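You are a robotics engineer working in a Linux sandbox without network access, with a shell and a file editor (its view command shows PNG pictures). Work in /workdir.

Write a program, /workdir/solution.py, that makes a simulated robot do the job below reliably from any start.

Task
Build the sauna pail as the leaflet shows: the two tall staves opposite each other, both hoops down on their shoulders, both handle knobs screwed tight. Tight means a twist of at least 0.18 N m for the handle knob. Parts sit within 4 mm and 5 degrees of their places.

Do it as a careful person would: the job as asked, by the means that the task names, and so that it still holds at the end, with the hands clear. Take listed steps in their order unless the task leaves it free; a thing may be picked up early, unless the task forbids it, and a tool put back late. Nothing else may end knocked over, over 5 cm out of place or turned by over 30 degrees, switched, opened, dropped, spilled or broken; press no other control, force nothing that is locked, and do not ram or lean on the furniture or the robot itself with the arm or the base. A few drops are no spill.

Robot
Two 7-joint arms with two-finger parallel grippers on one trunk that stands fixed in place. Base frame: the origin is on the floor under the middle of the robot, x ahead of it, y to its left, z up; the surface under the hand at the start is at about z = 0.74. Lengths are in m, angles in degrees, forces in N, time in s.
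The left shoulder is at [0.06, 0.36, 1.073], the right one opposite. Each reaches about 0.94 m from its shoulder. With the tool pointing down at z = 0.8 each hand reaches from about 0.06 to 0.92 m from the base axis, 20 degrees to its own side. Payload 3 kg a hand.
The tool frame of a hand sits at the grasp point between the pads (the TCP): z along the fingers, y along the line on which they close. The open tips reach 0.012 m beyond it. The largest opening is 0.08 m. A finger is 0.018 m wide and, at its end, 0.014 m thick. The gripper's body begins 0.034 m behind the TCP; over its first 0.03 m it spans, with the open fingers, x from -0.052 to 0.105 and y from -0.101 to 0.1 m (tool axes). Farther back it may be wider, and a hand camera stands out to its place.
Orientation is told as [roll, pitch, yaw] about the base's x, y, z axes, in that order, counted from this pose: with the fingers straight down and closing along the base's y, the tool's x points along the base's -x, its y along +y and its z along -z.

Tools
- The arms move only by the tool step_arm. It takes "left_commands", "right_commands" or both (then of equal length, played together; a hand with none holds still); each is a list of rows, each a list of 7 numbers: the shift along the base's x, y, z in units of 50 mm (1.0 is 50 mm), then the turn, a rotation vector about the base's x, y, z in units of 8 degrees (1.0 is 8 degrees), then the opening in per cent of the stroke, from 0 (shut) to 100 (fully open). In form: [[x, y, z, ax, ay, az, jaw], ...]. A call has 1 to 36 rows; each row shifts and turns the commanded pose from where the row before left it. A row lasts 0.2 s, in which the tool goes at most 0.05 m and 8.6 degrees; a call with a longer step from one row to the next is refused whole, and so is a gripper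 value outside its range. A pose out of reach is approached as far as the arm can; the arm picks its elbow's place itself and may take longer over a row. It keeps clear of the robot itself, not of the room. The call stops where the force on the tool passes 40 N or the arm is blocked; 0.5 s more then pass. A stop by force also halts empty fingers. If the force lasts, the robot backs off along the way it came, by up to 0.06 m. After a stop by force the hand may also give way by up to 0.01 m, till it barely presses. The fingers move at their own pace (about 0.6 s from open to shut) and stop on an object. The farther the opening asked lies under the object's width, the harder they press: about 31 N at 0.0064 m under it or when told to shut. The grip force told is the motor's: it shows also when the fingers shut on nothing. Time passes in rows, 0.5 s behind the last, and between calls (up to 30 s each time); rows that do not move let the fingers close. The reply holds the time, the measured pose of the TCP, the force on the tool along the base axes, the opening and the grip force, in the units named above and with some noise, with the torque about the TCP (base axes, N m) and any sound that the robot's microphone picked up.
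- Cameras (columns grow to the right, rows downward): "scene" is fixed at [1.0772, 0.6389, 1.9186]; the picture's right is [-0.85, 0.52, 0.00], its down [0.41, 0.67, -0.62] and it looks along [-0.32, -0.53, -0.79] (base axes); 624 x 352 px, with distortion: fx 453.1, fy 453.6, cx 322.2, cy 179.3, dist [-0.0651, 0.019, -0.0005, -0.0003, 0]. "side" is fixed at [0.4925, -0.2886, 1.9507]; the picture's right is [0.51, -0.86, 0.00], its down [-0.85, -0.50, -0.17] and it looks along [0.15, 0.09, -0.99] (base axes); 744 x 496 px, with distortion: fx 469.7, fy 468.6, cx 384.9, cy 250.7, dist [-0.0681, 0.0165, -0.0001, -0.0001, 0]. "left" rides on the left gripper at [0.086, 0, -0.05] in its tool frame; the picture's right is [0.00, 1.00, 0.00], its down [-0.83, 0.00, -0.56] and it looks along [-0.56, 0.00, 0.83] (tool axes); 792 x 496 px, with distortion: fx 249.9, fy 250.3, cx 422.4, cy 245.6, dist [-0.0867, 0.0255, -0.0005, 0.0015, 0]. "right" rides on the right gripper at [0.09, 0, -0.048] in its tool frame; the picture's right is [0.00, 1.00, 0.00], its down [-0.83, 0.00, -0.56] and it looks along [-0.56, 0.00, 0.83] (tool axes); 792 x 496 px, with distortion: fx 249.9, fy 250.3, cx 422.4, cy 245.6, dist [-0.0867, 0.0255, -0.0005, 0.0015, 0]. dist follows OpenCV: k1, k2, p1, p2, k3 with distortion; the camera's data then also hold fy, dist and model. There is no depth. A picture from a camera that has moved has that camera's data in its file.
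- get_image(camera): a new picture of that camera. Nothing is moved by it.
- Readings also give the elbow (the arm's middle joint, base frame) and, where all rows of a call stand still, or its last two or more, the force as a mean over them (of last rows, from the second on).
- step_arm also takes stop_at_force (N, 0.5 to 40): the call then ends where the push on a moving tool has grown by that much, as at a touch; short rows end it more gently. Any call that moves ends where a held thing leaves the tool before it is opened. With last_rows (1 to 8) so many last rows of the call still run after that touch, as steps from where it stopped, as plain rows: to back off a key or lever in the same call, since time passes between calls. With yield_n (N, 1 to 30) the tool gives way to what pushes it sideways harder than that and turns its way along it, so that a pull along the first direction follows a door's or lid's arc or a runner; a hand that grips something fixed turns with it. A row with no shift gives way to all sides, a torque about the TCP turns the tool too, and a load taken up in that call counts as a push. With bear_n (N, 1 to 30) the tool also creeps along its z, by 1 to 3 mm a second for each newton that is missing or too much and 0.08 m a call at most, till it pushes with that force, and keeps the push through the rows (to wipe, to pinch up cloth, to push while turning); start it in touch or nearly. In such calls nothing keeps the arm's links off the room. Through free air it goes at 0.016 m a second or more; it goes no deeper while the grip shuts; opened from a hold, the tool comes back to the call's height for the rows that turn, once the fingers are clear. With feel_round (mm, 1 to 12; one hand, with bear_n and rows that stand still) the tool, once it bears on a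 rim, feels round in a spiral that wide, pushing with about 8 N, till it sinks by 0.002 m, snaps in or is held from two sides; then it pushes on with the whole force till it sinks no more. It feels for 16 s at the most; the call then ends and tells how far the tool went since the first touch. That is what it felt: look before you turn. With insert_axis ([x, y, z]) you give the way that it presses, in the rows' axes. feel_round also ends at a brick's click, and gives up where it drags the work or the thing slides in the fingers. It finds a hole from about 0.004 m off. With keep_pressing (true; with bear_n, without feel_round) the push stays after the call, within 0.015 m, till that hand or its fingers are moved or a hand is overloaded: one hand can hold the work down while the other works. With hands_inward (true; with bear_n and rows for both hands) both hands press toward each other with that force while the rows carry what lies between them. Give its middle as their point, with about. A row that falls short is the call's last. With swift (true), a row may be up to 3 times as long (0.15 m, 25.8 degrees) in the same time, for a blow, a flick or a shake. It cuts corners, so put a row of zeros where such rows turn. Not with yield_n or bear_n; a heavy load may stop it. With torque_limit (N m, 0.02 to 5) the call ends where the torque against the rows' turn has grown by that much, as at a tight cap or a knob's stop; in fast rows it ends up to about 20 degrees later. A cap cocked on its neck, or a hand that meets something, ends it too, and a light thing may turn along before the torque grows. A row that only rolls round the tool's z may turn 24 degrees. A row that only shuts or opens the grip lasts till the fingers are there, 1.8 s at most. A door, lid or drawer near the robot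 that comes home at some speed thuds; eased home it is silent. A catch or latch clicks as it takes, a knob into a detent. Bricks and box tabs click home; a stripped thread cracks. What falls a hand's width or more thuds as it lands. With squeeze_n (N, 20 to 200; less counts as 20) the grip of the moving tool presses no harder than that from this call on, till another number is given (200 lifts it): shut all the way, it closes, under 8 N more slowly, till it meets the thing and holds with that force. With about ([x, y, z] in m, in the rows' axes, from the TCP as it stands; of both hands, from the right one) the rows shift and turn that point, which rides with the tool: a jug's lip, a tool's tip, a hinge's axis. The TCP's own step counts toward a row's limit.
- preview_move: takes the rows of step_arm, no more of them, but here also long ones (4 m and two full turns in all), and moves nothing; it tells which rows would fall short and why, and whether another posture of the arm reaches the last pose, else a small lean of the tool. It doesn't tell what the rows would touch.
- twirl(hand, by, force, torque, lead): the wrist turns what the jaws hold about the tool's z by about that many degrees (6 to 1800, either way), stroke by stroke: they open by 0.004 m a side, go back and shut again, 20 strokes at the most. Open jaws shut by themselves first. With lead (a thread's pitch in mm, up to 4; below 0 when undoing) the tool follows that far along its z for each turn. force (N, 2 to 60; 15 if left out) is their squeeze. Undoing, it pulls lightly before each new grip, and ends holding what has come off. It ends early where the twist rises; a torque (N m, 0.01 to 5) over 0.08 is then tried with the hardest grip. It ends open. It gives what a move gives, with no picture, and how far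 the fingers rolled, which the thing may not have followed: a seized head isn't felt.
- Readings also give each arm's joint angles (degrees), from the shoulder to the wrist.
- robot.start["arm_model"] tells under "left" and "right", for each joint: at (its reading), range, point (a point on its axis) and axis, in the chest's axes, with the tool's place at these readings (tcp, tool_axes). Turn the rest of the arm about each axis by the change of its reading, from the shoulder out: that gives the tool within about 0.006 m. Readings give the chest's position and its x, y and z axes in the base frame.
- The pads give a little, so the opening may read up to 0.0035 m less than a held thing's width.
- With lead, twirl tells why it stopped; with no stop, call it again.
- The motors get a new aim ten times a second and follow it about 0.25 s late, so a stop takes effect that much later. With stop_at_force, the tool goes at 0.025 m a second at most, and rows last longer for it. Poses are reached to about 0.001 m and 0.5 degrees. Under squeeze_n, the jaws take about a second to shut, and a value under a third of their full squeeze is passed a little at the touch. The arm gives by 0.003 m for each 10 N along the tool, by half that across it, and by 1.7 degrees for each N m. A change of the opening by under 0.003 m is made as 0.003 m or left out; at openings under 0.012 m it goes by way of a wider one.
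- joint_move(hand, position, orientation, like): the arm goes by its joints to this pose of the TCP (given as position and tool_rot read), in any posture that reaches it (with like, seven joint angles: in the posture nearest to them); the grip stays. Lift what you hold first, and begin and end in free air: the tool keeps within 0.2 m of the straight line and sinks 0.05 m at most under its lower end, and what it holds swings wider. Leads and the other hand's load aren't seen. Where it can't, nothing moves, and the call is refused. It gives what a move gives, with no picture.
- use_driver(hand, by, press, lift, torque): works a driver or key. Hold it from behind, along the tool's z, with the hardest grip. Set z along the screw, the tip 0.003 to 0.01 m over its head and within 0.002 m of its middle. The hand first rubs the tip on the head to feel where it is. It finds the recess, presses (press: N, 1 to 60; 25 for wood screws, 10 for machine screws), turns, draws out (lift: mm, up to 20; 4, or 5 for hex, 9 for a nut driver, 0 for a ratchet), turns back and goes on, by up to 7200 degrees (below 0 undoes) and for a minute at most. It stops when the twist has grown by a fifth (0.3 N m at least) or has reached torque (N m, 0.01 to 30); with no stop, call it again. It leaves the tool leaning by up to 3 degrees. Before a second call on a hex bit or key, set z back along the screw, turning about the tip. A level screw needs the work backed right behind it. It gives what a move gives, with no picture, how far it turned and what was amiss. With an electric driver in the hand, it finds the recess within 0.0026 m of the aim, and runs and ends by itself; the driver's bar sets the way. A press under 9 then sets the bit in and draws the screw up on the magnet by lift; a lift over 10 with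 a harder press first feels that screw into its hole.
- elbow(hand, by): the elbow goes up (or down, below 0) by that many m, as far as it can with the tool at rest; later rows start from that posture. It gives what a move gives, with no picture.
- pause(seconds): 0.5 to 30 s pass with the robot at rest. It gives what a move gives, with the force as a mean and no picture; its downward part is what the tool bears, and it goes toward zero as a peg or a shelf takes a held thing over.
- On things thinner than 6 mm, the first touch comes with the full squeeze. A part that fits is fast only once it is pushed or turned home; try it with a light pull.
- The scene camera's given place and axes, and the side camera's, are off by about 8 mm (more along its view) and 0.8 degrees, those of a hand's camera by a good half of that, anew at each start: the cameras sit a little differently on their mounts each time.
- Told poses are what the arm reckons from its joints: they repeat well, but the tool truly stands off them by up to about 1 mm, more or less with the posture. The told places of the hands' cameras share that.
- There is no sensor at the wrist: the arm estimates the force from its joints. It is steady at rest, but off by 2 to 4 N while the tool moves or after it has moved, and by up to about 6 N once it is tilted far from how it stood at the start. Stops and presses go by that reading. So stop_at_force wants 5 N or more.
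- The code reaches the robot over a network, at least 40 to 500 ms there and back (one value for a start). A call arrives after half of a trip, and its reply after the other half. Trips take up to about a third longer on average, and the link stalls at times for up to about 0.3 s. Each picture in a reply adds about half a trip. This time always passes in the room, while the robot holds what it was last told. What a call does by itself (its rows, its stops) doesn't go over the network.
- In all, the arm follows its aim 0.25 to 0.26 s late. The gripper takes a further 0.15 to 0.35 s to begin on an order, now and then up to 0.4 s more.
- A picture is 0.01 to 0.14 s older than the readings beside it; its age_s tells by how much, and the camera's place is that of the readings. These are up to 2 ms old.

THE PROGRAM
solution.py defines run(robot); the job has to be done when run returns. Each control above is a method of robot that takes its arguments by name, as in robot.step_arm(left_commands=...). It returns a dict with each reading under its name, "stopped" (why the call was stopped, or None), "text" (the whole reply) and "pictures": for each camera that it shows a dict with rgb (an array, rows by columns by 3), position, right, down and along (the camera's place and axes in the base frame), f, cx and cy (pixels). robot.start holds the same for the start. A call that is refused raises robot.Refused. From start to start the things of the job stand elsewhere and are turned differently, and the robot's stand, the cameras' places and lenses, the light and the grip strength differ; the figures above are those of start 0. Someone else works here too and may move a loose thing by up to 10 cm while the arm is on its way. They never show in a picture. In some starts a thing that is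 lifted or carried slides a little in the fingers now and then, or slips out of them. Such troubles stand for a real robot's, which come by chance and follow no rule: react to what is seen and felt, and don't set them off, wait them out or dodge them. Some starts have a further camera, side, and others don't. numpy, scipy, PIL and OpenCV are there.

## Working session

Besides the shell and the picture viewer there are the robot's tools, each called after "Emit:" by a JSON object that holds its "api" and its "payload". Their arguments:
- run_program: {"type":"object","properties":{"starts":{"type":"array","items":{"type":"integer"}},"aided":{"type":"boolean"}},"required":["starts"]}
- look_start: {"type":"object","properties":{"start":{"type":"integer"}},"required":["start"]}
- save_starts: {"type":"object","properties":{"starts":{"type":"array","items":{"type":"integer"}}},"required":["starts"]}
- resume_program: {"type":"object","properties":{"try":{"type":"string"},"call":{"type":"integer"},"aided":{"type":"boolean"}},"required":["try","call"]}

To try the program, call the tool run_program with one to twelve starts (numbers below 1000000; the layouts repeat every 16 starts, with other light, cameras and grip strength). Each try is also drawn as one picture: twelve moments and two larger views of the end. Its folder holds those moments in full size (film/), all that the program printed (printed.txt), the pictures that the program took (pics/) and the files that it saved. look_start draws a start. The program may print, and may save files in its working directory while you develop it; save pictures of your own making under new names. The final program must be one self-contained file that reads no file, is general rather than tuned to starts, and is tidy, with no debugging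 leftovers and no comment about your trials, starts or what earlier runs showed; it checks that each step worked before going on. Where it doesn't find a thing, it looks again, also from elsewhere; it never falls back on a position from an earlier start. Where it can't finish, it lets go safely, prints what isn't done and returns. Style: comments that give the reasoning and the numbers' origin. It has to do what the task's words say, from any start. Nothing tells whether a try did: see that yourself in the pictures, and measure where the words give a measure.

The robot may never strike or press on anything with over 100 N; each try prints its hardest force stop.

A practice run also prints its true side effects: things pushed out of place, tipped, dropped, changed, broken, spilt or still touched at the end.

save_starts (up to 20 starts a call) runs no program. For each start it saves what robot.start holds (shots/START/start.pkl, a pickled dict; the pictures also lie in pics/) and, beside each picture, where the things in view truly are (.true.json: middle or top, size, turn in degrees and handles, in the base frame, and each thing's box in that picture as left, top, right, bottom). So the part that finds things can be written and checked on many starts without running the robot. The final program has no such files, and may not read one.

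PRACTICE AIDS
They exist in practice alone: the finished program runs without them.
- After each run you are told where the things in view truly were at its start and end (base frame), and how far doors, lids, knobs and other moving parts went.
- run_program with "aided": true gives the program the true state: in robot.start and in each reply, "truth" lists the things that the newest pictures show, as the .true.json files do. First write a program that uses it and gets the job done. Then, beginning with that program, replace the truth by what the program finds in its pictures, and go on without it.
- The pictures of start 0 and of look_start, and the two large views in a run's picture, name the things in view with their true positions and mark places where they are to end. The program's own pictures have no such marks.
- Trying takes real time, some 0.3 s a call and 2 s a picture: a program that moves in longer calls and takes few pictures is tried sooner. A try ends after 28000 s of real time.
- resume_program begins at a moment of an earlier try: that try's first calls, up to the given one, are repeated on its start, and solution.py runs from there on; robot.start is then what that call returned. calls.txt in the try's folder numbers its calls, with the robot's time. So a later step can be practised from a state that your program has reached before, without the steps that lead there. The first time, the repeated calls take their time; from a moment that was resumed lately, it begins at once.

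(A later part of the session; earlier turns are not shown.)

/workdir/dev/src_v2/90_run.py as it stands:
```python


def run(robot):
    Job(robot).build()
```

```bash
cd /workdir && sed -n 1,290p dev/src/60_job.py
```

```text
# ------------------------------------------------------------------ the job

def stave_grips(tall):
    """Across the thickness near the top, either way round. Leaning the hand over, and gripping
    5 mm off the middle, lets it pass close by a tall stave's neck."""
    x, z, width = (-0.0004, NECK_HEIGHT - 0.009, 0.010) if tall else (0.0006, STAVE_HEIGHT - 0.014, 0.012)
    angles = [(-20, 0), (-30, 0), (-40, 0), (-47, 0), (-53, 0)] if tall else [(0, 0), (-14, 0), (14, 0), (-30, 0.005)]
    return [Grip(tool(-offset * heading(yaw) + (x, 0, z), yaw, lean), width, 0.036, abs(lean) / 60)
            for yaw in (-90, 90) for lean, offset in angles]


def ear_grips(radius, z, leans):
    """The camera is over the hoop's middle, and the hand leans outward."""
    return [Grip(frame(yaw=ear) @ tool((radius, 0, z), 0, lean), 0.0136, 0.04, abs(lean - leans[0]) / 30)
            for ear in (0, 180) for lean in leans]


def wall_grips(radius, z, turns, leans):
    """One finger inside a round wall and one outside."""
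    return [Grip(frame(yaw=turn) @ tool((radius, 0, z), yaw, lean), 0.0025, 0.03, abs(lean) / 60)
            for turn in turns for yaw in (-90, 90) for lean in leans]


def bar_grips(offsets, leans):
    """Across the width; towards an end where the pail leaves no room for the hand in the middle."""
    return [Grip(frame(yaw=yaw) @ tool((x, 0, 0.016 if lean else 0.0135), 0, lean), 0.0256, 0.045, abs(x) / 0.05 + abs(lean) / 40)
            for yaw in (0, 180) for x in offsets for lean in leans]


def knob_grips(leans):
    """With each pad on two lobes."""
    return [Grip(tool((0, 0, 0.017 if lean else 0.015), yaw, lean), 0.029, 0.05, abs(lean) / 40)
            for yaw in range(0, 360, 60) for lean in leans]


# Grips for setting a part in its place, and spare ones for only laying it down elsewhere.
STAVE_GRIPS = {SHORT: stave_grips(False), TALL: stave_grips(True)}
GRIPS = {WIDE_HOOP: ear_grips(0.108, 0.017, (37, 45)),
         NARROW_HOOP: ear_grips(0.0995, 0.0135, (0, 10)),
         LINER: wall_grips(LINER_RADIUS - 0.0015, LINER_HEIGHT + 0.001, range(0, 360, 30), [0]),
         BAR: bar_grips([0], (0, 15)),
         KNOB: knob_grips([0])}
PAST_EARS = [turn for turn in range(0, 360, 15) if abs(wrap(turn, 180)) > 20]
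SPARE_GRIPS = {WIDE_HOOP: wall_grips(0.092, 0.017, PAST_EARS, (0, -30, 30)),
               NARROW_HOOP: wall_grips(0.088, 0.016, PAST_EARS, (0, -30, 30)),
               LINER: wall_grips(LINER_RADIUS - 0.0015, LINER_HEIGHT - 0.003, range(0, 360, 30), (0, -30, 30)),
               BAR: bar_grips((0, -0.03, 0.03, -0.06, 0.06, -0.086, 0.086), (0, -20, 20, -40, 40, 55)),
               KNOB: knob_grips((0, -20, 20, -40, 40, 55))}
# Heights over the bottom on a part's way down. It stops just above each edge that it could catch
# on, and just below where a picture can tell that it has passed. The last height is its seat's.
LEVELS = {WIDE_HOOP: (STUD_HEIGHT + 0.02, STAVE_HEIGHT + 0.01, SHOULDERS[1] + 0.005, SHOULDERS[0]),
          NARROW_HOOP: (STUD_HEIGHT + 0.02, NECK_HEIGHT + 0.005, NECK_HEIGHT - 0.015, STAVE_HEIGHT + 0.005, SHOULDERS[1]),
          LINER: (STUD_HEIGHT + 0.02, NECK_HEIGHT + 0.005, STAVE_HEIGHT + 0.005, STAVE_HEIGHT - 0.03, 0),
          BAR: (STUD_HEIGHT + 0.062, STUD_HEIGHT + 0.017, STUD_HEIGHT + 0.004, STUD_HEIGHT - 0.009, NECK_HEIGHT),
          KNOB: (STUD_HEIGHT + 0.03, STUD_HEIGHT)}
STAVE_LIFT = TENON + STAVE_HEIGHT + 0.02  # takes a tenon over the short staves
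FINGERTIP = 0.012
NEAR_ENOUGH = 0.7  # from the right shoulder; the upright hand reaches 0.79 m
ASKED, TWIST_ERROR = 0.18, 0.02  # N m: the task's twist, and the scatter of its reading
SCREWED = spread((1.5, 1.5, 2), (0.1, 0.1, 10))
TRIES = 5
Way = namedtuple("Way", "cost arm grip seat")


class Job(Bench):
    def __init__(self, robot):
        super().__init__(robot)
        somewhere = frame(TABLE * UP)
        self.pail = Thing("pail", BOTTOM, somewhere)
        self.rack = Thing("rack", RACK, somewhere)
        self.staves = [Thing("short stave", SHORT, slot, self.rack) for slot in RACK_SLOTS]
        self.wide = Thing("wide hoop", WIDE_HOOP, somewhere)
        self.narrow = Thing("narrow hoop", NARROW_HOOP, somewhere)
        self.liner = Thing("liner", LINER, somewhere)
        self.bar = Thing("handle bar", BAR, somewhere)
        self.knobs = [Thing(name, KNOB, somewhere) for name in ("first knob", "second knob")]
        self.parts = [self.wide, self.narrow, self.liner, self.bar] + self.knobs  # in the leaflet's order
        self.done = []
        self.overviews = 0

    @property
    def filled(self):
        """The staves in the pail by their slots' numbers. The tall ones go into 0 and 6."""
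        slots = {round(yaw_of(stave.local) / 30) % 12: stave for stave in self.staves if stave.parent is self.pail}
        return {k: stave for k, stave in slots.items() if stave.rests_on(Place(SLOTS[k], self.pail))}

    def seats(self, part):
        """The part's place in the pail, in each turn that will do. The hoops' ears stand square to the handle."""
        level = LEVELS[part.shape][-1]
        if part in self.knobs:
            return [Place(SLOTS[6 * self.knobs.index(part)] @ frame(level * UP), self.pail)]
        yaws = {LINER: range(0, 360, 30), BAR: (0, 180)}.get(part.shape, (-90, 90))
        return [Place(frame((BOTTOM_HEIGHT + level) * UP, yaw), self.pail) for yaw in yaws]

    # -------------------------------------------------------------- finding the parts

    def overview(self):
        """Pictures of the table from above everything on it, with the hand turned three ways.
        Each further time they are taken from other places."""
        side, views = (0, 1, -1)[self.overviews % 3], []
        self.overviews += 1
        for x, y, yaw in OVERVIEW:
            self.travel(self.right, tool((x - 0.04 * side, y + 0.07 * side, 1.11), yaw + 20 * side))
            views.append(self.right.look())
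        return views

    def find_parts(self):
        self.things = []
        for arm in (self.left, self.right):
            arm.step(arm.rows(arm.path([(shifted(arm.pose, (1.12 - arm.position[2]) * UP), FREE)])))
        self.park(self.left)
        views = self.overview()
        # The camera's mount is unknown so far: find the bottom in one picture, then fit both to all.
        if not any(self.search(self.pail, [view], freedom=spread((10, 10, 8), (0.5, 0.5, 10))) for view in views):
            raise Trouble("the pail's bottom is not to be seen")
        self.pail.pose = on_table(self.pail.pose)
        self.things.append(self.pail)
        for count in range(1, len(views) + 1):
            fit(self.pail, views[:count], self.things, reach=0.012, calibrate=True)
        self.things += [self.rack] + self.staves
        for stave in self.staves:
            stave.name, stave.shape = "short stave", SHORT
        if not self.search(self.rack, views):
            raise Trouble("the rack is not to be seen")
        for stave in sorted(self.staves, key=lambda stave: self.neck_seen(stave, views))[-2:]:
            stave.name, stave.shape = "tall stave", TALL
        for part in [self.liner, self.wide, self.narrow, self.bar] + self.knobs:
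            if not self.search(part, views):
                raise Trouble(f"the {part.name} is not to be seen")
            self.things.append(part)
        self.top = bare_table(views, self.things)
        if not self.calibrate(self.right, self.pail, [(180, -20), (70, 0), (-50, -25)], views):
            raise Trouble("the pictures of the pail's bottom don't agree")

    def neck_seen(self, stave, views):
        neck = Thing("neck", NECK, stave.pose)
        return match([neck], views, self.things + [neck])[0]

    def calibrate(self, arm, thing, angles, views=()):
        """Close looks at a thing's slots from several sides tell how the camera sits on the hand."""
        views, before = list(views) + self.views_of(arm, thing.position, angles, 0.13), (arm.mount, thing.pose)
        for reach in (0.015, 0.005):
            thing.pose = on_table(thing.pose)
            fit(thing, views, self.things, reach=reach, calibrate=True)
        # Each picture has to agree: the thing may have been moved between two of them.
        shares = [share for share, count in (match([thing], [view], self.things) for view in views) if count >= FEW]
        say('shares', np.round(shares, 2))
        arm.calibrated = len(shares) >= 3 and min(shares) >= SURE
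        if not arm.calibrated:
            arm.mount, thing.pose = before
        return arm.calibrated

    def use(self, arm):
        """Gets an arm ready to work. The two arms' readings disagree by up to 3 mm, so each goes
        by its own camera."""
        self.park(self.left if arm is self.right else self.right)
        if not arm.calibrated and not self.calibrate(arm, self.rack, [(0, 0), (90, -15), (-90, -15), (-170, 0)]):
            self.seek(self.use(self.right), self.rack)
            raise Trouble("the pictures of the rack don't agree")
        return arm

    # -------------------------------------------------------------- planning

    def sites(self):
        return [Thing("stave", TALL if k % 6 == 0 else SHORT, slot, self.pail) for k, slot in enumerate(SLOTS)]

    def plan_staves(self):
        """The cheapest (stave, grip, slot) sequence in the leaflet's order, or None. Whether a grip
        can be used depends on which staves stand near it then, in the rack and in the pail."""
        arm, filled = self.right, self.filled
        sites = self.sites() + [stave for stave in self.staves if stave not in filled.values()]
        room, ways = Room(sites + [t for t in self.things if t not in self.staves]), {}
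        for k, site in enumerate(sites):
            for n, grip in enumerate(STAVE_GRIPS[site.shape] if k not in filled else []):
                rise = 0.08 if site.shape is TALL and k < 12 else STAVE_LIFT
                gaps, cost = self.column(arm, site.pose @ grip.pose, grip.opening, room, rise)
                outside = shifted(site.pose @ frame((0.01 * (k < 12), 0, 0)) @ grip.pose, rise * UP)
                if gaps is not None and gaps[len(sites):].min() > SNUG and arm.posture(outside):
                    ways[k, n] = cost + grip.cost, {m for m in range(len(sites)) if m != k and gaps[m] < SNUG}
        moves = {}
        for (source, n), (slot, m) in itertools.product(ways, ways):
            if slot < 12 <= source and n == m and sites[source].shape is sites[slot].shape:
                (one, beside), (two, near) = ways[source, n], ways[slot, n]
                moves.setdefault((source, slot), []).append((one + two, n, (beside | near) - {source, slot}))
        known = {}

        def best(taken):
            empty = [[k for k in ks if k not in taken] for ks in ((0, 6), range(1, 6), range(7, 12))]
            slots = empty[0] or next((side for side in empty[1:] if 0 < len(side) < 5), empty[1] + empty[2])
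            if slots and taken not in known:
                known[taken] = np.inf, None
                for source, slot in itertools.product(taken, slots):
                    free = [(cost, n) for cost, n, blocks in moves.get((source, slot), []) if taken.isdisjoint(blocks)]
                    if free:
                        cost, n = min(free)
                        after, rest = best(taken ^ {source, slot})
                        cost += after + 0.5 * ({(slot - 1) % 12, (slot + 1) % 12} <= taken)  # a tight fit
                        if cost < known[taken][0]:
                            known[taken] = cost, [(sites[source], STAVE_GRIPS[sites[source].shape][n], slot)] + rest
            return known[taken] if slots else (0.0, [])

        return best(frozenset(filled) | frozenset(range(12, len(sites))))[1]

    def room_for(self, part):
        """The other things as they will stand when the part's turn has come."""
        earlier = self.parts[:self.parts.index(part)]
        seated = [Thing(t.name, t.shape, self.seats(t)[0].pose) for t in earlier]
        return Room(self.sites() + seated + [t for t in self.things if t not in self.staves + earlier + [part]])

    def ways(self, part):
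        """The ways of holding the part in its place. The knobs are left to the right arm."""
        room, levels = self.room_for(part), LEVELS[part.shape]
        arms = [self.right] if part in self.knobs else [self.right, self.left]
        for arm, grip, seat in itertools.product(arms, GRIPS[part.shape], self.seats(part)):
            cost = self.effort(arm, seat.pose, grip, room, levels[0] - levels[-1])
            if cost < np.inf:
                yield Way(cost + (arm is self.left), arm, grip, seat)

    def cheapest(self, ways, pose, room):
        """Of the ways, the best one for also having the hand on the thing at that pose, or None."""
        best, least = None, np.inf
        for way in sorted(ways, key=lambda way: way.cost):
            cost = way.cost + self.effort(way.arm, pose, way.grip, room) if way.cost < least else np.inf
            if cost < least:
                best, least = way, cost
        return best

    def choose_handle(self):
        """Numbers the slots so that the whole job can be done where the bottom is. The tall staves
        best stand 25 degrees left of the right arm's line of reach: then its last joint has room
        for all the others."""
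        start, away = self.pail.pose, (self.pail.position - self.right.shoulder)[:2]
        turns = sorted(range(0, 360, 30), key=lambda turn: abs(wrap(yaw_of(start) + turn - bearing(away) - 25)))
        for turn in turns[:3] if np.linalg.norm(away) < NEAR_ENOUGH + 0.005 else []:
            self.pail.pose = start @ frame(yaw=turn)
            if all(any(self.ways(part)) for part in self.parts) and self.plan_staves():
                return True
        self.pail.pose = start
        return False

    # -------------------------------------------------------------- making room

    def choose_site(self):
        """The least shift of the bottom after which the job can be done, small things aside."""
        start, small = self.pail.pose, [self.bar] + self.knobs
        room = self.room([self.pail] + small)
        poses = (pose for pose in self.free_places(self.pail, pitch=0.0125, despite=small)
                 if np.linalg.norm((pose[:3, 3] - self.right.shoulder)[:2]) < NEAR_ENOUGH
                 and room.gaps([(BOTTOM, placed(start, p)) for p in np.linspace(start[:3, 3], pose[:3, 3], 8)[2:]]).min() > 0)
        for pose in itertools.chain([start], itertools.islice(poses, 60)):
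            self.pail.pose = placed(start, pose[:3, 3])
            good = self.choose_handle()
            self.pail.pose = placed(self.pail.pose, start[:3, 3])
            if good:
                return (pose - start)[:3, 3] * (1, 1, 0)
        raise Trouble("there is no place for the pail within reach")

    def prepare(self):
        """Once the pail stands, it can't be drawn nearer, nor can the hand get at small things close to it."""
        shift = self.choose_site()
        for part in [self.bar] + self.knobs:
            self.make_room(part, shift)
        if shift.any():
            self.draw(self.pail, shift)
            if not self.choose_handle():
                raise Trouble("the pail's bottom did not follow")

    def draw(self, thing, shift):
        """Slides a flat thing along under two fingertips."""
        arm, room = self.right, self.room([thing])
        away = (thing.position - arm.shoulder) * (1, 1, 0)
        spot = thing.position - np.clip(np.linalg.norm(away) - 0.75, 0, 0.06) * unit(away) + (thing.shape.high[2] + FINGERTIP) * UP
        grips = [Grip(inverse(thing.pose) @ tool(spot, bearing(away) + turn), 0, 0.06, abs(turn) / 180) for turn in range(-180, 180, 30)]
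        way = self.cheapest([Way(self.effort(arm, thing.pose, grip, room), arm, grip, None) for grip in grips],
                            shifted(thing.pose, shift), room)
        if way is None:
            raise Trouble(f"the {thing.name} is out of reach")
        arm.opening = way.grip.opening
        self.travel(arm, shifted(thing.pose @ way.grip.pose, 0.025 * UP))
        self.confirm(arm, thing, [arm.look()])
        # The arm gives 3 mm for 10 N, which is more than the bottom weighs; 2 mm are for errors.
        pose = shifted(thing.pose @ way.grip.pose, -0.005 * UP)
        arm.go((pose, FINE), (shifted(pose, shift), FINE), rest=1)
        thing.pose = shifted(thing.pose, shift)
        arm.go((shifted(arm.pose, 0.1 * UP), NEAR), rest=1)
        views = [arm.look()]
        if not self.track(thing, views, reach=0.008):
            self.confirm(arm, thing, views)
```

```bash
cd /workdir && sed -n 290,540p dev/src/60_job.py; cat dev/src/90_run.py
```

```text
            self.confirm(arm, thing, views)

    def make_room(self, part, shift=np.zeros(3)):
        """Gives the way to take the part and seat it when its turn has come and the pail is shifted
        by so much, or None. If there will be none as it lies, it is laid down elsewhere now."""
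        self.pail.pose = shifted(self.pail.pose, shift)
        ways, then = list(self.ways(part)), self.room_for(part)
        self.pail.pose = shifted(self.pail.pose, -shift)

        def way_from(pose):
            in_the_way = shift.any() and then.gaps([(part.shape, pose)]).min() < SNUG
            return None if in_the_way else self.cheapest(ways, pose, then)

        if ways and way_from(part.pose) is None:
            now = self.room([part])
            spares = [Way(self.effort(arm, part.pose, grip, now) + (arm is self.left), arm, grip, None)
                      for arm in (self.right, self.left) for grip in SPARE_GRIPS[part.shape]]
            spares = [way for way in spares if way.cost < np.inf]
            turns = [0] if part.shape in (KNOB, LINER) else range(-90, 90, 15)
            for pose in self.free_places(part, turns) if spares else []:
                # With a margin, as it won't lie exactly there.
                if all(way_from(shifted(pose, 0.008 * heading(angle))) for angle in (0, 120, 240)):
                    spare = self.cheapest(spares, pose, now)
                    if spare:
                        self.pick(self.use(spare.arm), part, spare.grip, Place(pose))
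                        self.put_down(spare.arm, Place(pose))
                        break
        return way_from(part.pose)

    # -------------------------------------------------------------- the leaflet's steps

    def next_stave(self):
        if not self.filled:
            self.prepare()
        plan = self.plan_staves()
        if plan is None:
            raise Trouble("the staves are out of reach")
        stave, grip, slot = plan[0]
        arm, seat = self.use(self.right), Place(SLOTS[slot], self.pail)
        self.pick(arm, stave, grip, seat, STAVE_LIFT)
        # The staves are wedges: 6 mm further out there are 3 mm more between the neighbours.
        self.lower(arm, seat, [(0.006, 0, 0.06 if stave.shape is TALL else STAVE_LIFT), (0.006, 0, TENON + 0.006)])

    def fetch(self, part):
        way = self.make_room(part)
        if way is None:
            raise Trouble(f"the {part.name} is out of reach")
        self.pick(self.use(way.arm), part, way.grip, way.seat)
        return way.arm, way.seat

    def seated(self, part):
        return any(part.rests_on(seat) for seat in self.seats(part))

    def set_part(self, part):
        """A hoop, the liner or the bar."""
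        if not self.seated(part):
            arm, seat = self.fetch(part)
            stops = [(0, 0, level - LEVELS[part.shape][-1]) for level in LEVELS[part.shape][:-1]]
            if part is self.bar:
                height = stops.pop(0)[2]
                one, two = self.survey(arm, seat, [(0, side, height) for side in (0.048, -0.048)], (0, 6))
                seat = Place(frame((*(one + two)[:2] / 2, seat.local[2, 3]), yaw_of(seat.local) + bearing(one - two)), self.pail)
            self.lower(arm, seat, stops, surveyed=part is self.bar)
        # The hand's camera has not seen a hoop go down the last part of the way.
        if part in (self.wide, self.narrow):
            self.sits(part, part.place, self.side_views(self.use(self.right)))
            if not self.seated(part):
                raise Trouble(f"the {part.name} is not down on its shoulder")
        self.done.append(part)

    def side_views(self, arm):
        """The pail from the robot's side, along the handle and across it."""
        yaws = sorted((yaw_of(self.pail.pose) + turn for turn in range(0, 360, 90)), key=lambda yaw: abs(wrap(yaw - 40)))
        return self.views_of(arm, self.pail.position, [(yaw, -25) for yaw in yaws[:2]], 0.2, back=0.19)

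    def survey(self, arm, seat, offsets, slots):
        """Gives the studs' tips in the pail's frame. The tall staves have some play, and the held
        thing hides their studs: so it is moved to either side, and each stave's lean is measured."""
        views = []
        for offset in offsets:
            self.travel(arm, self.holding(arm, seat, offset))
            views.append(self.watch(arm, seat))
        self.confirm(arm, self.pail, views)
        for slot in slots:
            self.track(self.filled[slot], views, LEANING, start=self.pail.pose @ SLOTS[slot])
        return [carry(self.filled[slot].local, STUD_HEIGHT * UP) for slot in slots]

    def start_knob(self, knob, slot):
        """Sets the knob on its stud, and keeps the fingers shut on it."""
        arm, seat = self.fetch(knob)
        turn = tool_angles(arm.grip.pose)[0]  # taken off, so that the camera is over the pail's middle
        seat = Place(seat.local @ frame(yaw=-turn), self.pail)
        tip, = self.survey(arm, seat, [carry(frame(yaw=turn), (-0.015, side, 0.02)) for side in (0.035, -0.035)], [slot])
        seat = Place(placed(seat.local, tip), self.pail)
        self.travel(arm, self.holding(arm, seat, (0, 0, 0.008)))
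        # The stud enters the thread by 3 mm, which shows against a first touch beside the hole.
        heights = []
        for x, y, _ in [(*0.006 * heading(turn + 90)[:2], 0)] + NUDGES:
            self.watch(arm, seat)
            arm.go((self.holding(arm, seat, (x, y, 0.004)), FINE), rest=1)
            arm.touch(*(self.holding(arm, seat, (x, y, z)) for z in (0.003, -0.006)))
            arm.step(arm.still(4), bear_n=6)
            heights.append((knob.position - seat.position)[2])
            say('knob touch', delta(seat.pose, knob.pose))
            if heights[-1] < heights[0] - 0.0015:
                knob.place, arm.held = Place(inverse(self.pail.pose) @ knob.pose, self.pail), None
                return
            arm.go((shifted(arm.pose, 0.008 * UP), FINE), rest=1)
        raise Trouble(f"the {knob.name} won't go on its stud")

    def grip_knob(self, knob):
        """Comes down round a knob on its stud, with the last joint near the middle of its range."""
        arm = self.right
        yaw = tool_angles(arm.pose)[0] + arm.sense * (arm.joints[6] - arm.last_joint.mean()) + 45
        pose = tool(knob.position + 0.0155 * UP, yaw_of(knob.pose) + 60 * round((yaw - yaw_of(knob.pose)) / 60))
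        arm.opening = 0.044
        self.travel(arm, shifted(pose, 0.015 * UP))
        arm.go((pose, FINE))

    def find_knob(self, knob, seat):
        """Lets go of a knob and sees how far down its stud it is."""
        arm = self.right
        arm.set_opening(0.044)
        arm.go((shifted(arm.pose, 0.015 * UP), FINE), rest=1)
        views, found = [arm.look()], []
        if not self.track(self.pail, views, reach=0.008):
            self.confirm(arm, self.pail, views)
        for rise, yaw in itertools.product((0, 0.003, 0.006), (0, 20, 40)):
            knob.local = seat.local @ frame(rise * UP, yaw)
            fit(knob, views, self.things, SCREWED, 0.003)
            found.append((match([knob], views, self.things)[0] - 10 * rise, knob.local))
        share, knob.local = max(found, key=lambda result: result[0])
        say('knob seen', round(share, 2), delta(seat.pose, knob.pose))
        if share < 0.5:
            arm.held = knob
            arm.lose()

    def set_knob(self, knob):
        arm, slot = self.right, 6 * self.knobs.index(knob)
        if knob.parent is self.pail:
            self.grip_knob(knob)
        else:
            self.start_knob(knob, slot)
        seat = Place(self.filled[slot].local @ frame((NECK_HEIGHT + BAR_HEIGHT) * UP), self.pail)
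        # Six turns of an M6 thread, in calls of about a minute; never on till the fingertips are on the bar.
        for _ in range(6):
            reply = arm.read(self.robot.twirl(hand=arm.name, by=1800, force=15, torque=0.12, lead=1.0))
            if reply["stopped"] or (arm.position - seat.position)[2] < FINGERTIP:
                break
        self.find_knob(knob, seat)
        if knob.excess(seat) > 0.003:
            raise Trouble(f"the {knob.name} is not down on the bar")
        twist = self.tighten(knob)
        self.find_knob(knob, seat)
        if twist < ASKED + 1.5 * TWIST_ERROR:
            raise Trouble(f"the {knob.name} is not tight")
        self.done.append(knob)

    def tighten(self, knob):
        """Strokes of 6 degrees, each with a new grip, till one of them takes the twist asked for
        with a safe margin. Gives the highest twist that the knob has taken."""
        arm, best = self.right, 0.0
        self.grip_knob(knob)
        height = arm.position[2]
        for _ in range(12):
            arm.set_opening(0.0)
            # By its own weight the pail would turn along from 0.2 N m on; aiming 3 mm lower adds 10 N.
            arm.step([[0, 0, -0.003 / 0.05, 0, 0, 0, 0]] + [[0, 0, 0, 0, 0, -3 / 8, 0]] * 2 + arm.still(1))
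            # The reading's error changes by 0.1 N m as the arm moves, but not as the fingers let go.
            loaded = arm.twist
            arm.set_opening(0.044)
            best = max(best, loaded - arm.twist)
            say('stroke', round(loaded - arm.twist, 2))
            if best >= ASKED + 3.5 * TWIST_ERROR:
                break
            arm.go((shifted(arm.pose, (height - arm.position[2]) * UP), FINE))
        return best

    def inspect(self):
        """A last look at the whole pail. Gives the parts that it shows out of their places."""
        views = self.side_views(self.use(self.right))
        return [part for part in self.parts[:4] if self.sits(part, part.place, views) and not self.seated(part)]

    # -------------------------------------------------------------- when something goes wrong

    def put_back(self, arm):
        if arm.source.parent is None:
            self.put_down(arm, arm.source)
        else:
            self.lower(arm, arm.source, [(0, 0, STAVE_LIFT), (0, 0, TENON + 0.006)])

    def locate(self, arm):
        """Finds what has slipped out: where it came from or where it was to go, or else on the table."""
        thing, below = arm.lost, arm.lost.place
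        arm.set_opening(arm.grip.opening)
        for place in (arm.source, arm.target):
            if place.parent is not None and thing.shape is not KNOB and np.linalg.norm((place.position - below.position)[:2]) < 0.05:
                thing.place = place
                top = place.position + thing.shape.high[2] * UP
                views = self.side_views(arm) if thing in (self.wide, self.narrow) else self.views_of(arm, top, [(0, 0), (90, 0)], 0.08)
                if self.sits(thing, place, views):
                    break
        else:
            thing.place = below
            if thing.shape not in APPEARANCE or not self.seek(arm, thing):
                raise Trouble(f"the {thing.name} is not to be found")
        arm.lost = None

    def attempt(self, step, *arguments):
        """Each try at a step begins with empty hands, and with every thing's place known."""
        for tries_left in reversed(range(TRIES)):
            try:
                for arm in (self.left, self.right):
                    if arm.held is not None:
                        self.put_back(arm)
                    if arm.lost is not None:
                        self.locate(arm)
                return step(*arguments)
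            except (Trouble, self.robot.Refused) as trouble:
                if not tries_left:
                    raise Trouble(str(trouble)) from trouble

    def finish(self):
        """Sets down what is still held, and takes both hands clear."""
        for arm in (self.left, self.right):
            for place in itertools.islice(self.free_places(arm.held), 0, 40, 8) if arm.held else []:
                with suppress(Trouble, self.robot.Refused):
                    if arm.held is not None:
                        self.put_down(arm, Place(place))
            with suppress(Trouble, self.robot.Refused):
                arm.held = None
                arm.set_opening(max(arm.opening, 0.04))
                self.park(arm)

    # -------------------------------------------------------------- the order of work

    def build(self):
        if not self.right.calibrated:
            self.attempt(self.find_parts)
        while len(self.filled) < 12:
            self.attempt(self.next_stave)
        for part in self.parts:
            if part not in self.done:
                self.attempt(self.set_knob if part in self.knobs else self.set_part, part)
        for part in self.attempt(self.inspect):
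            self.done.remove(part)

    def undone(self):
        missing = 12 - len(self.filled)
        return [f"{missing} of the staves"] * (missing > 0) + [f"the {part.name}" for part in self.parts if part not in self.done]


def run(robot):
    job = Job(robot)
    try:
        job.build()
    except Trouble as trouble:
        print(f"Stopped: {trouble}.")
    finally:
        job.finish()
    undone = job.undone()
    print(f"Not done: {', '.join(undone)}." if undone else "The pail is built.")
```

```bash
cd /workdir && cat dev/debug.py dev/build.py dev/lg.sh dev/lib.py dev/mock.py dev/t12.py dev/t13.py
```

```text
# ===================== DEV ONLY =====================
import pickle, time, base64, traceback
_run = run
class Tap:
    def __init__(s, robot): s.r = robot; s.n = 0; s.clock = 0; s.start = robot.start; s.Refused = robot.Refused; s.log = open('log.txt', 'w')
    def __getattr__(s, name):
        def call(**kw):
            rep = getattr(s.r, name)(**kw); s.n += 1; s.clock = rep.get('clock', s.clock); s.last = rep
            h = kw.get('hand') or ('left' if 'left_commands' in kw else 'right')
            if name != 'get_image' and h + '_position' in rep:
                s.log.write(f"#{s.n} t={s.clock:.1f} {name} {h} rows={len(kw.get(h + '_commands', []))} { {k: v for k, v in kw.items() if 'commands' not in k and k != 'hand'} } p={rep[h + '_position']} r={rep[h + '_tool_rot']} F={rep[h + '_contact_force']} M={rep[h + '_moment']} w={rep[h + '_gripper_width']} g={rep[h + '_gripper_force']} q={np.round(rep[h + '_joint angles']).astype(int).tolist()} stop={rep['stopped']}\n")
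                extra = [l for l in rep['text'].splitlines() if l.strip() and not l.split(':')[0].strip().startswith(('left_', 'right_', 'clock', 'chest'))]
                if extra: s.log.write('    ' + ' | '.join(extra)[:600] + '\n')
            else: s.log.write(f"#{s.n} {name} {kw if name == 'get_image' else rep.get('text', '')[:300]}\n")
            s.log.flush()
            return rep
        return call
def say(*a): TAP.log.write('  > ' + ' '.join(map(str, a)) + '\n'); TAP.log.flush()
def show(t): return f"{t.name} {np.round(t.position*1e3,1)} yaw {yaw_of(t.pose):.1f} tilt {tilt_of(t.pose):.1f}"
def delta(a, b):
    d = inverse(a) @ b; return f"{np.round(d[:3,3]*1e3,1)} {np.round(Rotation.from_matrix(d[:3,:3]).as_rotvec(degrees=True),1)}"
SHAPES = {k: v for k, v in list(globals().items()) if isinstance(v, Shape)}
class Pick(pickle.Pickler):
    def persistent_id(s, o):
        if isinstance(o, Shape): return next((k for k, v in SHAPES.items() if v is o), None)
        if isinstance(o, Tap): return 'robot'
class Unpick(pickle.Unpickler):
    def persistent_load(s, k): return TAP if k == 'robot' else SHAPES[k]
def plain(job):
    ts = job.things
    def ref(v):
        if isinstance(v, Thing): return ('T', next(i for i, t in enumerate(allt) if t is v))
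        if isinstance(v, Place): return ('P', (v.local, ref(v.parent)))
        if isinstance(v, Arm): return ('A', v.name)
        if isinstance(v, Grip): return ('G', tuple(v))
        if isinstance(v, list): return ('L', [ref(x) for x in v])
        if isinstance(v, dict): return ('D', {k: ref(x) for k, x in v.items()})
        return ('V', v)
    allt = [job.pail, job.rack, job.wide, job.narrow, job.liner, job.bar] + job.knobs + job.staves
    T = [(t.name, next((k for k, v in SHAPES.items() if v is t.shape), None), t.local, ref(t.parent)) for t in allt]
    J = {k: ref(v) for k, v in vars(job).items() if k not in ('robot', 'left', 'right', 'views')}
    A = {a.name: {k: ref(v) for k, v in vars(a).items() if k != 'robot'} for a in (job.left, job.right)}
    return dict(T=T, J=J, A=A)
def restore(job, st):
    allt = [job.pail, job.rack, job.wide, job.narrow, job.liner, job.bar] + job.knobs + job.staves
    def de(r):
        k, v = r
        return allt[v] if k == 'T' else Place(v[0], de(v[1])) if k == 'P' else Grip(*v) if k == 'G' else getattr(job, v) if k == 'A' else [de(x) for x in v] if k == 'L' else {a: de(x) for a, x in v.items()} if k == 'D' else v
    for t, (n, s, l, p) in zip(allt, st['T']): t.name, t.shape, t.local, t.parent = n, SHAPES[s] if s else t.shape, l, de(p)
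    for k, v in st['J'].items():
        if not isinstance(getattr(type(job), k, None), property): setattr(job, k, de(v))
    for n, a in st['A'].items():
        for k, v in a.items(): setattr(getattr(job, n), k, de(v))
def checkpoint(tag):
    if TAP: pickle.dump(plain(JOB), open(f'state_{TAP.n:03d}.pkl', 'wb')); say('STATE', TAP.n, tag)
def overlay(view, group, things, scale=1.5):
    P, T, O, K = view.outline(group, things); im = cv2.resize(view.lens['rgb'], None, fx=scale, fy=scale, interpolation=cv2.INTER_CUBIC)
    if len(P):
        off, slope, c = view.edges(P, T, O, K, 0.002); u = (view.project(P) + .5) * scale - .5
        ok = (np.abs(off) < np.maximum(1.5, 0.0012 * np.linalg.norm(slope, axis=1))) & (c > 1.5 * FAINT)
        for p, g, k in zip(u, ok, K): cv2.circle(im, (int(round(p[0])), int(round(p[1]))), 1, ((0, 255, 0) if k != 2 else (0, 255, 255)) if g else ((255, 0, 0) if k != 2 else (255, 0, 255)), -1)
    return np.ascontiguousarray(im[::-1, ::-1])
def hook(cls, name, after=None, before=None):
    if not hasattr(cls, name): return
    old = getattr(cls, name)
    def new(self, *a, **k):
        c = before(self, *a, **k) if before else None
        r = old(self, *a, **k)
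        if after: after(self, c, r, *a, **k)
        return r
    setattr(cls, name, new)
def _looked(arm, c, view):
    view.n = TAP.n; lens = dict(view.lens); lens['rgb'] = cv2.imencode('.png', lens['rgb'])[1]
    pickle.dump(dict(lens=lens, arm=arm.name, state=plain(JOB), truth=TAP.last.get('truth')), open(f'look_{TAP.n:03d}.pkl', 'wb'))
def _tracked(job, c, ok, thing, views, *a, **k):
    m = match(job.group(thing), views, job.things)
    say('track', thing.name, 'ok' if ok else 'FAILED', f'{m[0]:.2f} n={m[1]:.0f}', 'moved', delta(c, thing.pose), '->', show(thing))
def _searched(job, c, ok, thing, views, *a, **k):
    ts = job.things + [t for t in job.group(thing) if t not in job.things]; m = match(job.group(thing), views, ts)
    say('search', ok, f'{m[0]:.2f} n={m[1]:.0f}', show(thing))
TAP = JOB = None
def install():
    hook(Arm, 'look', _looked)
    hook(Bench, 'track', _tracked, lambda j, t, *a, **k: t.pose)
    hook(Bench, 'search', _searched)
    hook(Bench, 'follow', lambda j, c, ok, arm, views: say('follow', arm.held.name, 'ok' if arm.in_sight else 'FAILED', '%.2f n=%.0f' % match([arm.held], views, j.things), 'SLID' * (c is not arm.grasp), 'in hand', delta(arm.grip.pose @ np.eye(4), inverse(arm.held.local))), lambda j, arm, v: arm.grasp)
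    hook(Bench, 'pick', before=lambda j, arm, t, g, *a, **k: say('PICK', arm.name, show(t), np.round(tool_angles(g.pose)), np.round(g.pose[:3, 3], 3)))
    hook(Bench, 'travel', lambda j, c, r, arm, goal, *a, **k: say('arrived', delta(goal, arm.pose), 'posture', (lambda p: p and (round(p.last_joint), round(p.swivel), round(p.stretch, 3), np.round(p.elbow, 2)))(arm.posture(goal)), 'elbow', np.round(arm.elbow, 2)))
    hook(Job, 'calibrate', lambda j, c, r, arm, *a, **k: say('mount', arm.name, delta(np.eye(4), arm.mount), show(j.pail)))
    for n in MARKS: hook(Job, n, before=lambda j, *a, n=n, **k: checkpoint(n + ' ' + ' '.join(x.name if isinstance(x, Thing) else str(np.round(tool_angles(x.pose))) if isinstance(x, Grip) else str(x) if isinstance(x, int) else '' for x in a)))
    build = Job.build
    def logged(self):
        try: build(self)
        except Trouble as e:
            say('GAVE UP', e, ' < '.join(f'{f.name}:{f.lineno}' for f in traceback.extract_tb((e.__cause__ or e).__traceback__)[::-1] if f.name != 'new')); raise
    Job.build = logged
    old = Trouble.__init__
    def init(self, *a): old(self, *a); say('TROUBLE', *a); print(TAP.n, *a)
    Trouble.__init__ = init
MARKS = ['draw', 'next_stave', 'set_part', 'set_knob', 'inspect', 'locate', 'put_back', 'finish', 'tighten']
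def run(robot):
    global TAP
    TAP = Tap(robot); install(); old = Job.__init__
    def init(self, robot):
        global JOB
        JOB = self
        if RESUME:
            now = robot.start; st, first, n = pickle.loads(base64.b64decode(RESUME)); robot.start = first; TAP.n = n
            old(self, robot); restore(self, st)
        else: old(self, robot)
    Job.__init__ = init
    try: (MAIN if 'MAIN' in globals() else _run)(TAP)
    except Exception as e:
        where = ' < '.join(f'{f.name}:{f.lineno}' for f in traceback.extract_tb(e.__traceback__)[::-1] if f.name not in ('new', 'run'))
        say('EXC', repr(e), where); print('EXC', repr(e)[:200], where[:200])
    checkpoint('end'); print('calls', TAP.n, 'clock', TAP.clock, 'cpu', round(time.process_time()))
# usage: build.py final | dev [main.py] [run_folder call]
import sys,glob,pickle,base64,re,shutil
src=''.join(open(f).read() for f in sorted(glob.glob('/workdir/dev/src/*.py')))
if sys.argv[1]!='final':
    args=sys.argv[2:]; src+=open('/workdir/dev/debug.py').read()
    if args and args[0].endswith('.py'): src+=open(args.pop(0)).read()
    res=None
    if args:
        st=pickle.load(open(f'{args[0]}/state_{int(args[1]):03d}.pkl','rb'))
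        first=pickle.load(open('/workdir/shots/0/start.pkl','rb'))
        for p in first['pictures'].values(): p.pop('rgb')
        res=base64.b64encode(pickle.dumps((st,first,int(args[1])))).decode()
    src+=f'\nRESUME = {res!r}\n'
compile(src,'solution.py','exec'); open('/workdir/solution.py','w').write(src)
#!/bin/bash
# lg.sh [run] : compact log
d=/workdir/runs/$1; [ -d "$d" ] || d=$(ls -d /workdir/runs/${1:-}* | tail -1)
sed -e "s/\(left\|right\) joints allow a turn about the tool's z of: \[[-0-9., ]*\]\( | \)\?//g; s/stops so far: [0-9]*, the hardest at [0-9]* N\( | \)\?//" $d/log.txt | grep -v -e '^ *$' -e get_image -e '^ *stopped in row' | sed -e 's/np.float64//g; s/step_arm //; s/ stop=None//; s/ M=\[[^]]*\]//; s/ {} / /; s/array//g; s/  */ /g; s/stopped in row/row/; s/ (\(left\|right\) hand)//; s/the force on the tool changed by.*/TOUCH/; s/; the commanded pose.*//; s/{.stop_at_force.: 8}/touch/; s/ q=\[[^]]*\]//; s/\[ /[/g; s/ \]/]/g'
# dev only: load the sources and fake a robot for offline work
import glob, pickle, time, json
SRC=''.join(open(f).read() for f in sorted(glob.glob('/workdir/dev/src/*.py')))
exec(compile(SRC,'solution','exec'))
class Fake:
    def __init__(s,k): s.start=pickle.load(open(f'/workdir/shots/{k}/start.pkl','rb'))
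def oldview(arm,run,tag,width=0.08):
    p=list(pickle.load(open(f'{run}/{tag}.pkl','rb'))['pictures'].values())[0]
    arm.pose=camera_pose(p)@inverse(arm.camera); arm.width=width
    return View(p,arm)
def overlay(view,group,things,scale=2,crop=True):
    P,T,O,K=view.outline(group,things); im=cv2.resize(view.lens['rgb'],None,fx=scale,fy=scale,interpolation=cv2.INTER_CUBIC)
    if len(P):
        off,slope,c=view.edges(P,T,O,K,0.002); u=(view.project(P)+.5)*scale-.5
        ok=(np.abs(off)<np.maximum(1.5,0.0012*np.linalg.norm(slope,axis=1)))&(c>1.5*FAINT)
        for p,g,k in zip(u,ok,K): cv2.circle(im,(int(round(p[0])),int(round(p[1]))),1,((0,255,0) if k!=2 else (0,255,255)) if g else ((255,0,0) if k!=2 else (255,0,255)),-1)
    return np.ascontiguousarray(im[::-1,::-1])
def save(name,ims,ncol=2):
    H=max(i.shape[0] for i in ims); W=max(i.shape[1] for i in ims)
    ims=[np.pad(i,((0,H-i.shape[0]),(0,W-i.shape[1]),(0,0))) for i in ims]
    while len(ims)%ncol: ims.append(ims[0]*0)
    cv2.imwrite(f'/workdir/v/{name}.png',np.vstack([np.hstack(ims[i:i+ncol]) for i in range(0,len(ims),ncol)])[...,::-1])
def show(t): return f"{t.name} {np.round(t.position*1e3,1)} yaw {yaw_of(t.pose):.1f} tilt {tilt_of(t.pose):.1f}"
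_dbg=open('/workdir/dev/debug.py').read()
exec(_dbg[_dbg.index('SHAPES ='):_dbg.index('class Pick')]); exec(_dbg[_dbg.index('def plain'):_dbg.index('def checkpoint')]); exec(_dbg[_dbg.index('def delta'):_dbg.index('SHAPES =')])
def rundir(n): return glob.glob(f'/workdir/runs/{int(n):03d}_*')[0] if isinstance(n,int) else f'/workdir/runs/{n[0]:03d}_start{n[1]}'
def loadlook(run,n,job=None):
    d=pickle.load(open(f'{rundir(run)}/look_{n:03d}.pkl','rb')); d['lens']['rgb']=cv2.imdecode(d['lens']['rgb'],1)
    J=job or Job(Fake(0))
    if job is None: restore(J,d['state'])
    A=getattr(J,d['arm']); keep=A.pose,A.width; st=d['state']['A'][d['arm']]; A.pose,A.width=st['pose'][1],st['width'][1]
    v=View(d['lens'],A)
    if job is not None: A.pose,A.width=keep
    return J,v
def loadstate(run,n):
    J=Job(Fake(0)); restore(J,pickle.load(open(f'{rundir(run)}/state_{n:03d}.pkl','rb'))); return J
def looks(run): return sorted(int(f[-7:-4]) for f in glob.glob(rundir(run)+'/look_*.pkl'))
# offline dry run of the motion logic: ideal robot, no pictures.  mock.py [q] [v] layout[:seed] ...
import sys
exec(open('/workdir/dev/lib.py').read())
VERB='v' in sys.argv
def say(*a): pass
class Mock(Fake):
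    class Refused(Exception): pass
    def __init__(s,k): super().__init__(k); s.t=0; s.n=0; s.pics=0; s.maxsw=0; s.grip=0
    def reply(s,stopped=None):
        r={'stopped':stopped,'text':'','clock':s.t}
        for a in (s.job.left,s.job.right):
            y,p,ro=tool_angles(a.pose); po=a.posture(a.pose,a.joints[6]); q=list(a.joints)
            if po: q[6]=po.last_joint
            r.update({a.name+'_position':a.position.copy(),a.name+'_tool_rot':[ro,p,y],a.name+'_gripper_width':a.width,a.name+'_contact_force':[0,0,0],a.name+'_moment':[0,0,0.3*(a.opening==0)],a.name+'_joint angles':q,a.name+'_elbow':po.elbow if po else a.elbow})
        return r
    def step_arm(s,left_commands=None,right_commands=None,**k):
        a=s.job.left if left_commands else s.job.right; rows=left_commands or right_commands; s.t+=0.8+0.2*len(rows); s.n+=1
        P=a.pose.copy(); bad=0
        for r in rows:
            assert np.linalg.norm(r[:3])<=1 and np.linalg.norm(r[3:6])*8<=8.6,r
            P[:3,3]+=np.array(r[:3])*.05; P[:3,:3]=Rotation.from_rotvec(np.array(r[3:6])*8,degrees=True).as_matrix()@P[:3,:3]
            po=a.posture(P,a.joints[6])
            if po is None: bad+=1
            else: s.maxsw=max(s.maxsw,po.swivel); a.joints=[0]*6+[po.last_joint]
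        if bad: print('   !! unreachable rows',bad,np.round(P[:3,3],3),np.round(tool_angles(P)))
        a.pose=P; a.width=rows[-1][6]*0.0008 or s.grip
        if a.held is not None and a.held.shape is KNOB and 'stop_at_force' in k and a.position[2]>0.9:
            d=min(np.linalg.norm((a.held.position-s.job.filled[j].position)[:2]) for j in (0,6))
            a.pose=shifted(a.pose,(s.job.pail.position[2]+BOTTOM_HEIGHT+STUD_HEIGHT-0.003*(d<0.003)-a.held.position[2])*UP)
        return s.reply()
    def elbow(s,**k): return s.reply()
    def pause(s,**k): return s.reply()
    def twirl(s,**k): s.job.right.pose=shifted(s.job.right.pose,-0.006*UP); s.t+=180; return s.reply('twist')
def look(a): a.robot.pics+=1
Arm.look=look; Bench.track=lambda *a,**k:True
def follow(self,arm,views): arm.in_sight=True
Bench.follow=follow
def sits(self,t,seat,views):
    if len(views)<2: print('   !! side views',len(views))
    return True
Bench.sits=sits
def fk(self,knob,seat):
    a=self.right; a.set_opening(0.044); a.go((shifted(a.pose,0.015*UP),FINE)); knob.local=seat.local
Job.find_knob=fk
def cal(self,arm,thing,angles,views=()):
    n=len(self.views_of(arm,thing.position,angles,0.13))
    if n<3: print('   !! calibration views',n)
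    arm.calibrated=True; return True
Job.calibrate=cal
_pick=Bench.pick
def pick(self,arm,thing,grip,target,*a):
    self.robot.grip=grip.width
    if target.parent is None: self.notes.append(f'move {thing.name}({arm.name[0]},{np.linalg.norm(target.position-thing.position)*100:.0f}cm,{wrap(yaw_of(target.pose)-yaw_of(thing.pose)):.0f},lean{tool_angles(grip.pose)[1]:.0f}{"" if self.filled else ",early"})')
    elif arm is self.left: self.notes.append('L:'+thing.name)
    return _pick(self,arm,thing,grip,target,*a)
Bench.pick=pick
_draw=Job.draw
def draw(self,t,shift): self.notes.append(f'draw {np.round(shift[:2]*100)}'); return _draw(self,t,shift)
Job.draw=draw
_init=Trouble.__init__
def tinit(s,*a): _init(s,*a); VERB and print('   trouble',*a)
Trouble.__init__=tinit
def first_state(k):
    for run in (30,31,32,29,10,9,8):
        fs=sorted(glob.glob(f'/workdir/runs/{run:03d}_start*/state_*.pkl'))
        for f in fs:
            n=int(f.split('start')[1].split('/')[0])
            if n%16==k: return dict(pickle.load(open(f,'rb')),run=(run,n),n=int(f[-7:-4]))
def mockjob(k,seed=0):
    M=Mock(0); J=Job(M); M.job=J; st=first_state(k)
    if st is None: return None,None
    allt=[J.pail,J.rack,J.wide,J.narrow,J.liner,J.bar]+J.knobs+J.staves
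    for t,(n,s,l,p) in zip(allt,st['T']):
        t.shape=SHAPES[s]; t.local=l if t in J.staves else on_table(l)
        if t in J.staves: t.name=n
    J.things=allt; S=loadstate(st['run'],st['n']); J.top=bare_table([loadlook(st['run'],n,S)[1] for n in looks(st['run'])[:4]],S.things); J.notes=[]
    if seed:
        rng=np.random.default_rng(seed*16+k); t=([J.pail]*2+J.parts)[seed%8]
        while True:
            pose=frame(t.position+rng.uniform(0.04,0.1)*heading(rng.uniform(0,360)),yaw_of(t.pose)+rng.uniform(-20,20)); c=carry(pose,t.shape.corners)[:,:2]
            if J.room([t]).gaps([(t.shape,pose)]).min()>0.01 and (c>TABLE_TOP[0]-0.02).all(): break
        J.notes.append(f'[{t.name} {np.round((pose-t.pose)[:2,3]*100)}]'); t.pose=pose
    for a in (J.left,J.right): a.go((shifted(a.pose,(1.12-a.position[2])*UP),FREE))
    J.park(J.left); J.right.calibrated=True
    return J,M
if sys.argv[0].endswith('mock.py'):
  quick='q' in sys.argv
  for arg in [a for a in sys.argv[1:] if a not in 'qv']:
    J,M=mockjob(*map(int,arg.split(':'))); t=time.time()
    if J is None: continue
    try:
        if quick:
            J.attempt(J.next_stave)
            for s,g,j in J.plan_staves(): s.place=Place(SLOTS[j],J.pail)
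            J.travel(J.right,tool((0.6,-0.2,1.1)))
        J.build(); J.finish(); r='ok'
    except Trouble as e: r='TROUBLE '+str(e)
    print(arg,r,f'phi={yaw_of(J.pail.pose):.0f} t={M.t:.0f} cpu={time.time()-t:.0f} sw={M.maxsw:.0f}',' '.join(J.notes),flush=True)
# slide scan on given looks
import sys; exec(open('/workdir/dev/lib.py').read())
def say(*a): pass
RAYS=np.array([(x,y,1) for x in np.arange(-0.5,0.5,0.012) for y in np.arange(-1,0.85,0.012)])
def covers(v,thing,things):
    eye,rays=v.pose[:3,3],RAYS@v.pose[:3,:3].T
    depth=Room([thing]).first_hit(eye,rays); rays,depth=rays[np.isfinite(depth)],depth[np.isfinite(depth)]
    rays=rays[(depth<Room(v.hand).first_hit(eye,rays))&np.isinf(Room(t for t in things if t is not thing).first_hit(eye,rays))&v.shows(eye+rays)]
    if not len(rays): return 0,0
    red,_,blue=sample(v.rgb,v.project(eye+rays)[None])[0].T
    w=blue<0.75*red
    return w.sum(),(~w).sum()
def scan(J,v,free):
    arm=v.arm; thing=arm.held; pivot=upright(arm.pose); out=[]
    for slide in np.arange(0,0.049,0.004):
        thing.pose=pivot@frame((0,0,slide))@inverse(pivot)@arm.pose@inverse(arm.grip.pose)
        fit(thing,[v],J.things,free,0.004,pivot); g,b=covers(v,thing,J.things)
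        d=carry(inverse(pivot),carry(thing.pose@arm.grip.pose,(0,0,0)))
        out.append(f'{d[2]*1e3:.0f}:{g-b}({b})')
    return ' '.join(out)
for a in sys.argv[1:]:
    r,s,n=map(int,a.split('/')); J,v=loadlook((r,s),n); print(a,v.arm.held.name[:5],round(v.arm.width*1e3,1),scan(J,v,spread((1,2,.5),(2,.5,3) if v.arm.width<0.007 else (0.7,1,0.3))))
# fallen search on logged looks: t13.py run/start n,n,...
import sys; exec(open('/workdir/dev/lib.py').read())
def say(*a): pass
r,s=map(int,sys.argv[1].split('/')); ns=list(map(int,sys.argv[2].split(',')))
J,_=loadlook((r,s),ns[-1]); V=[loadlook((r,s),n,J)[1] for n in ns]; th=J.right.lost or J.left.lost
others=[t for t in J.things if t is not th]; J.things=others; J.track(J.rack,V,reach=0.008); J.things=others+[th]
t=time.time(); C=fallen_candidates(th,V,WARM,others,J.top); print('t',time.time()-t); out=[]
for p in C:
    th.place=Place(p); fit(th,V,J.things,spread((5,5,5),(10,10,20)),0.006,p@frame((0,0,0.06))); sh,c=match([th],V,J.things); out.append((sh,th.pose))
    print(f'{sh:.2f} n={c:.0f}',np.round(th.position*1e3),np.round(th.pose[:3,2],2),np.round(th.pose[:3,0],2),delta(p,th.pose))
print('t',time.time()-t); th.pose=max(out,key=lambda o:o[0])[1]
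save('a',[overlay(v,[th],J.things,1.0) for v in V[:4]],2)
```

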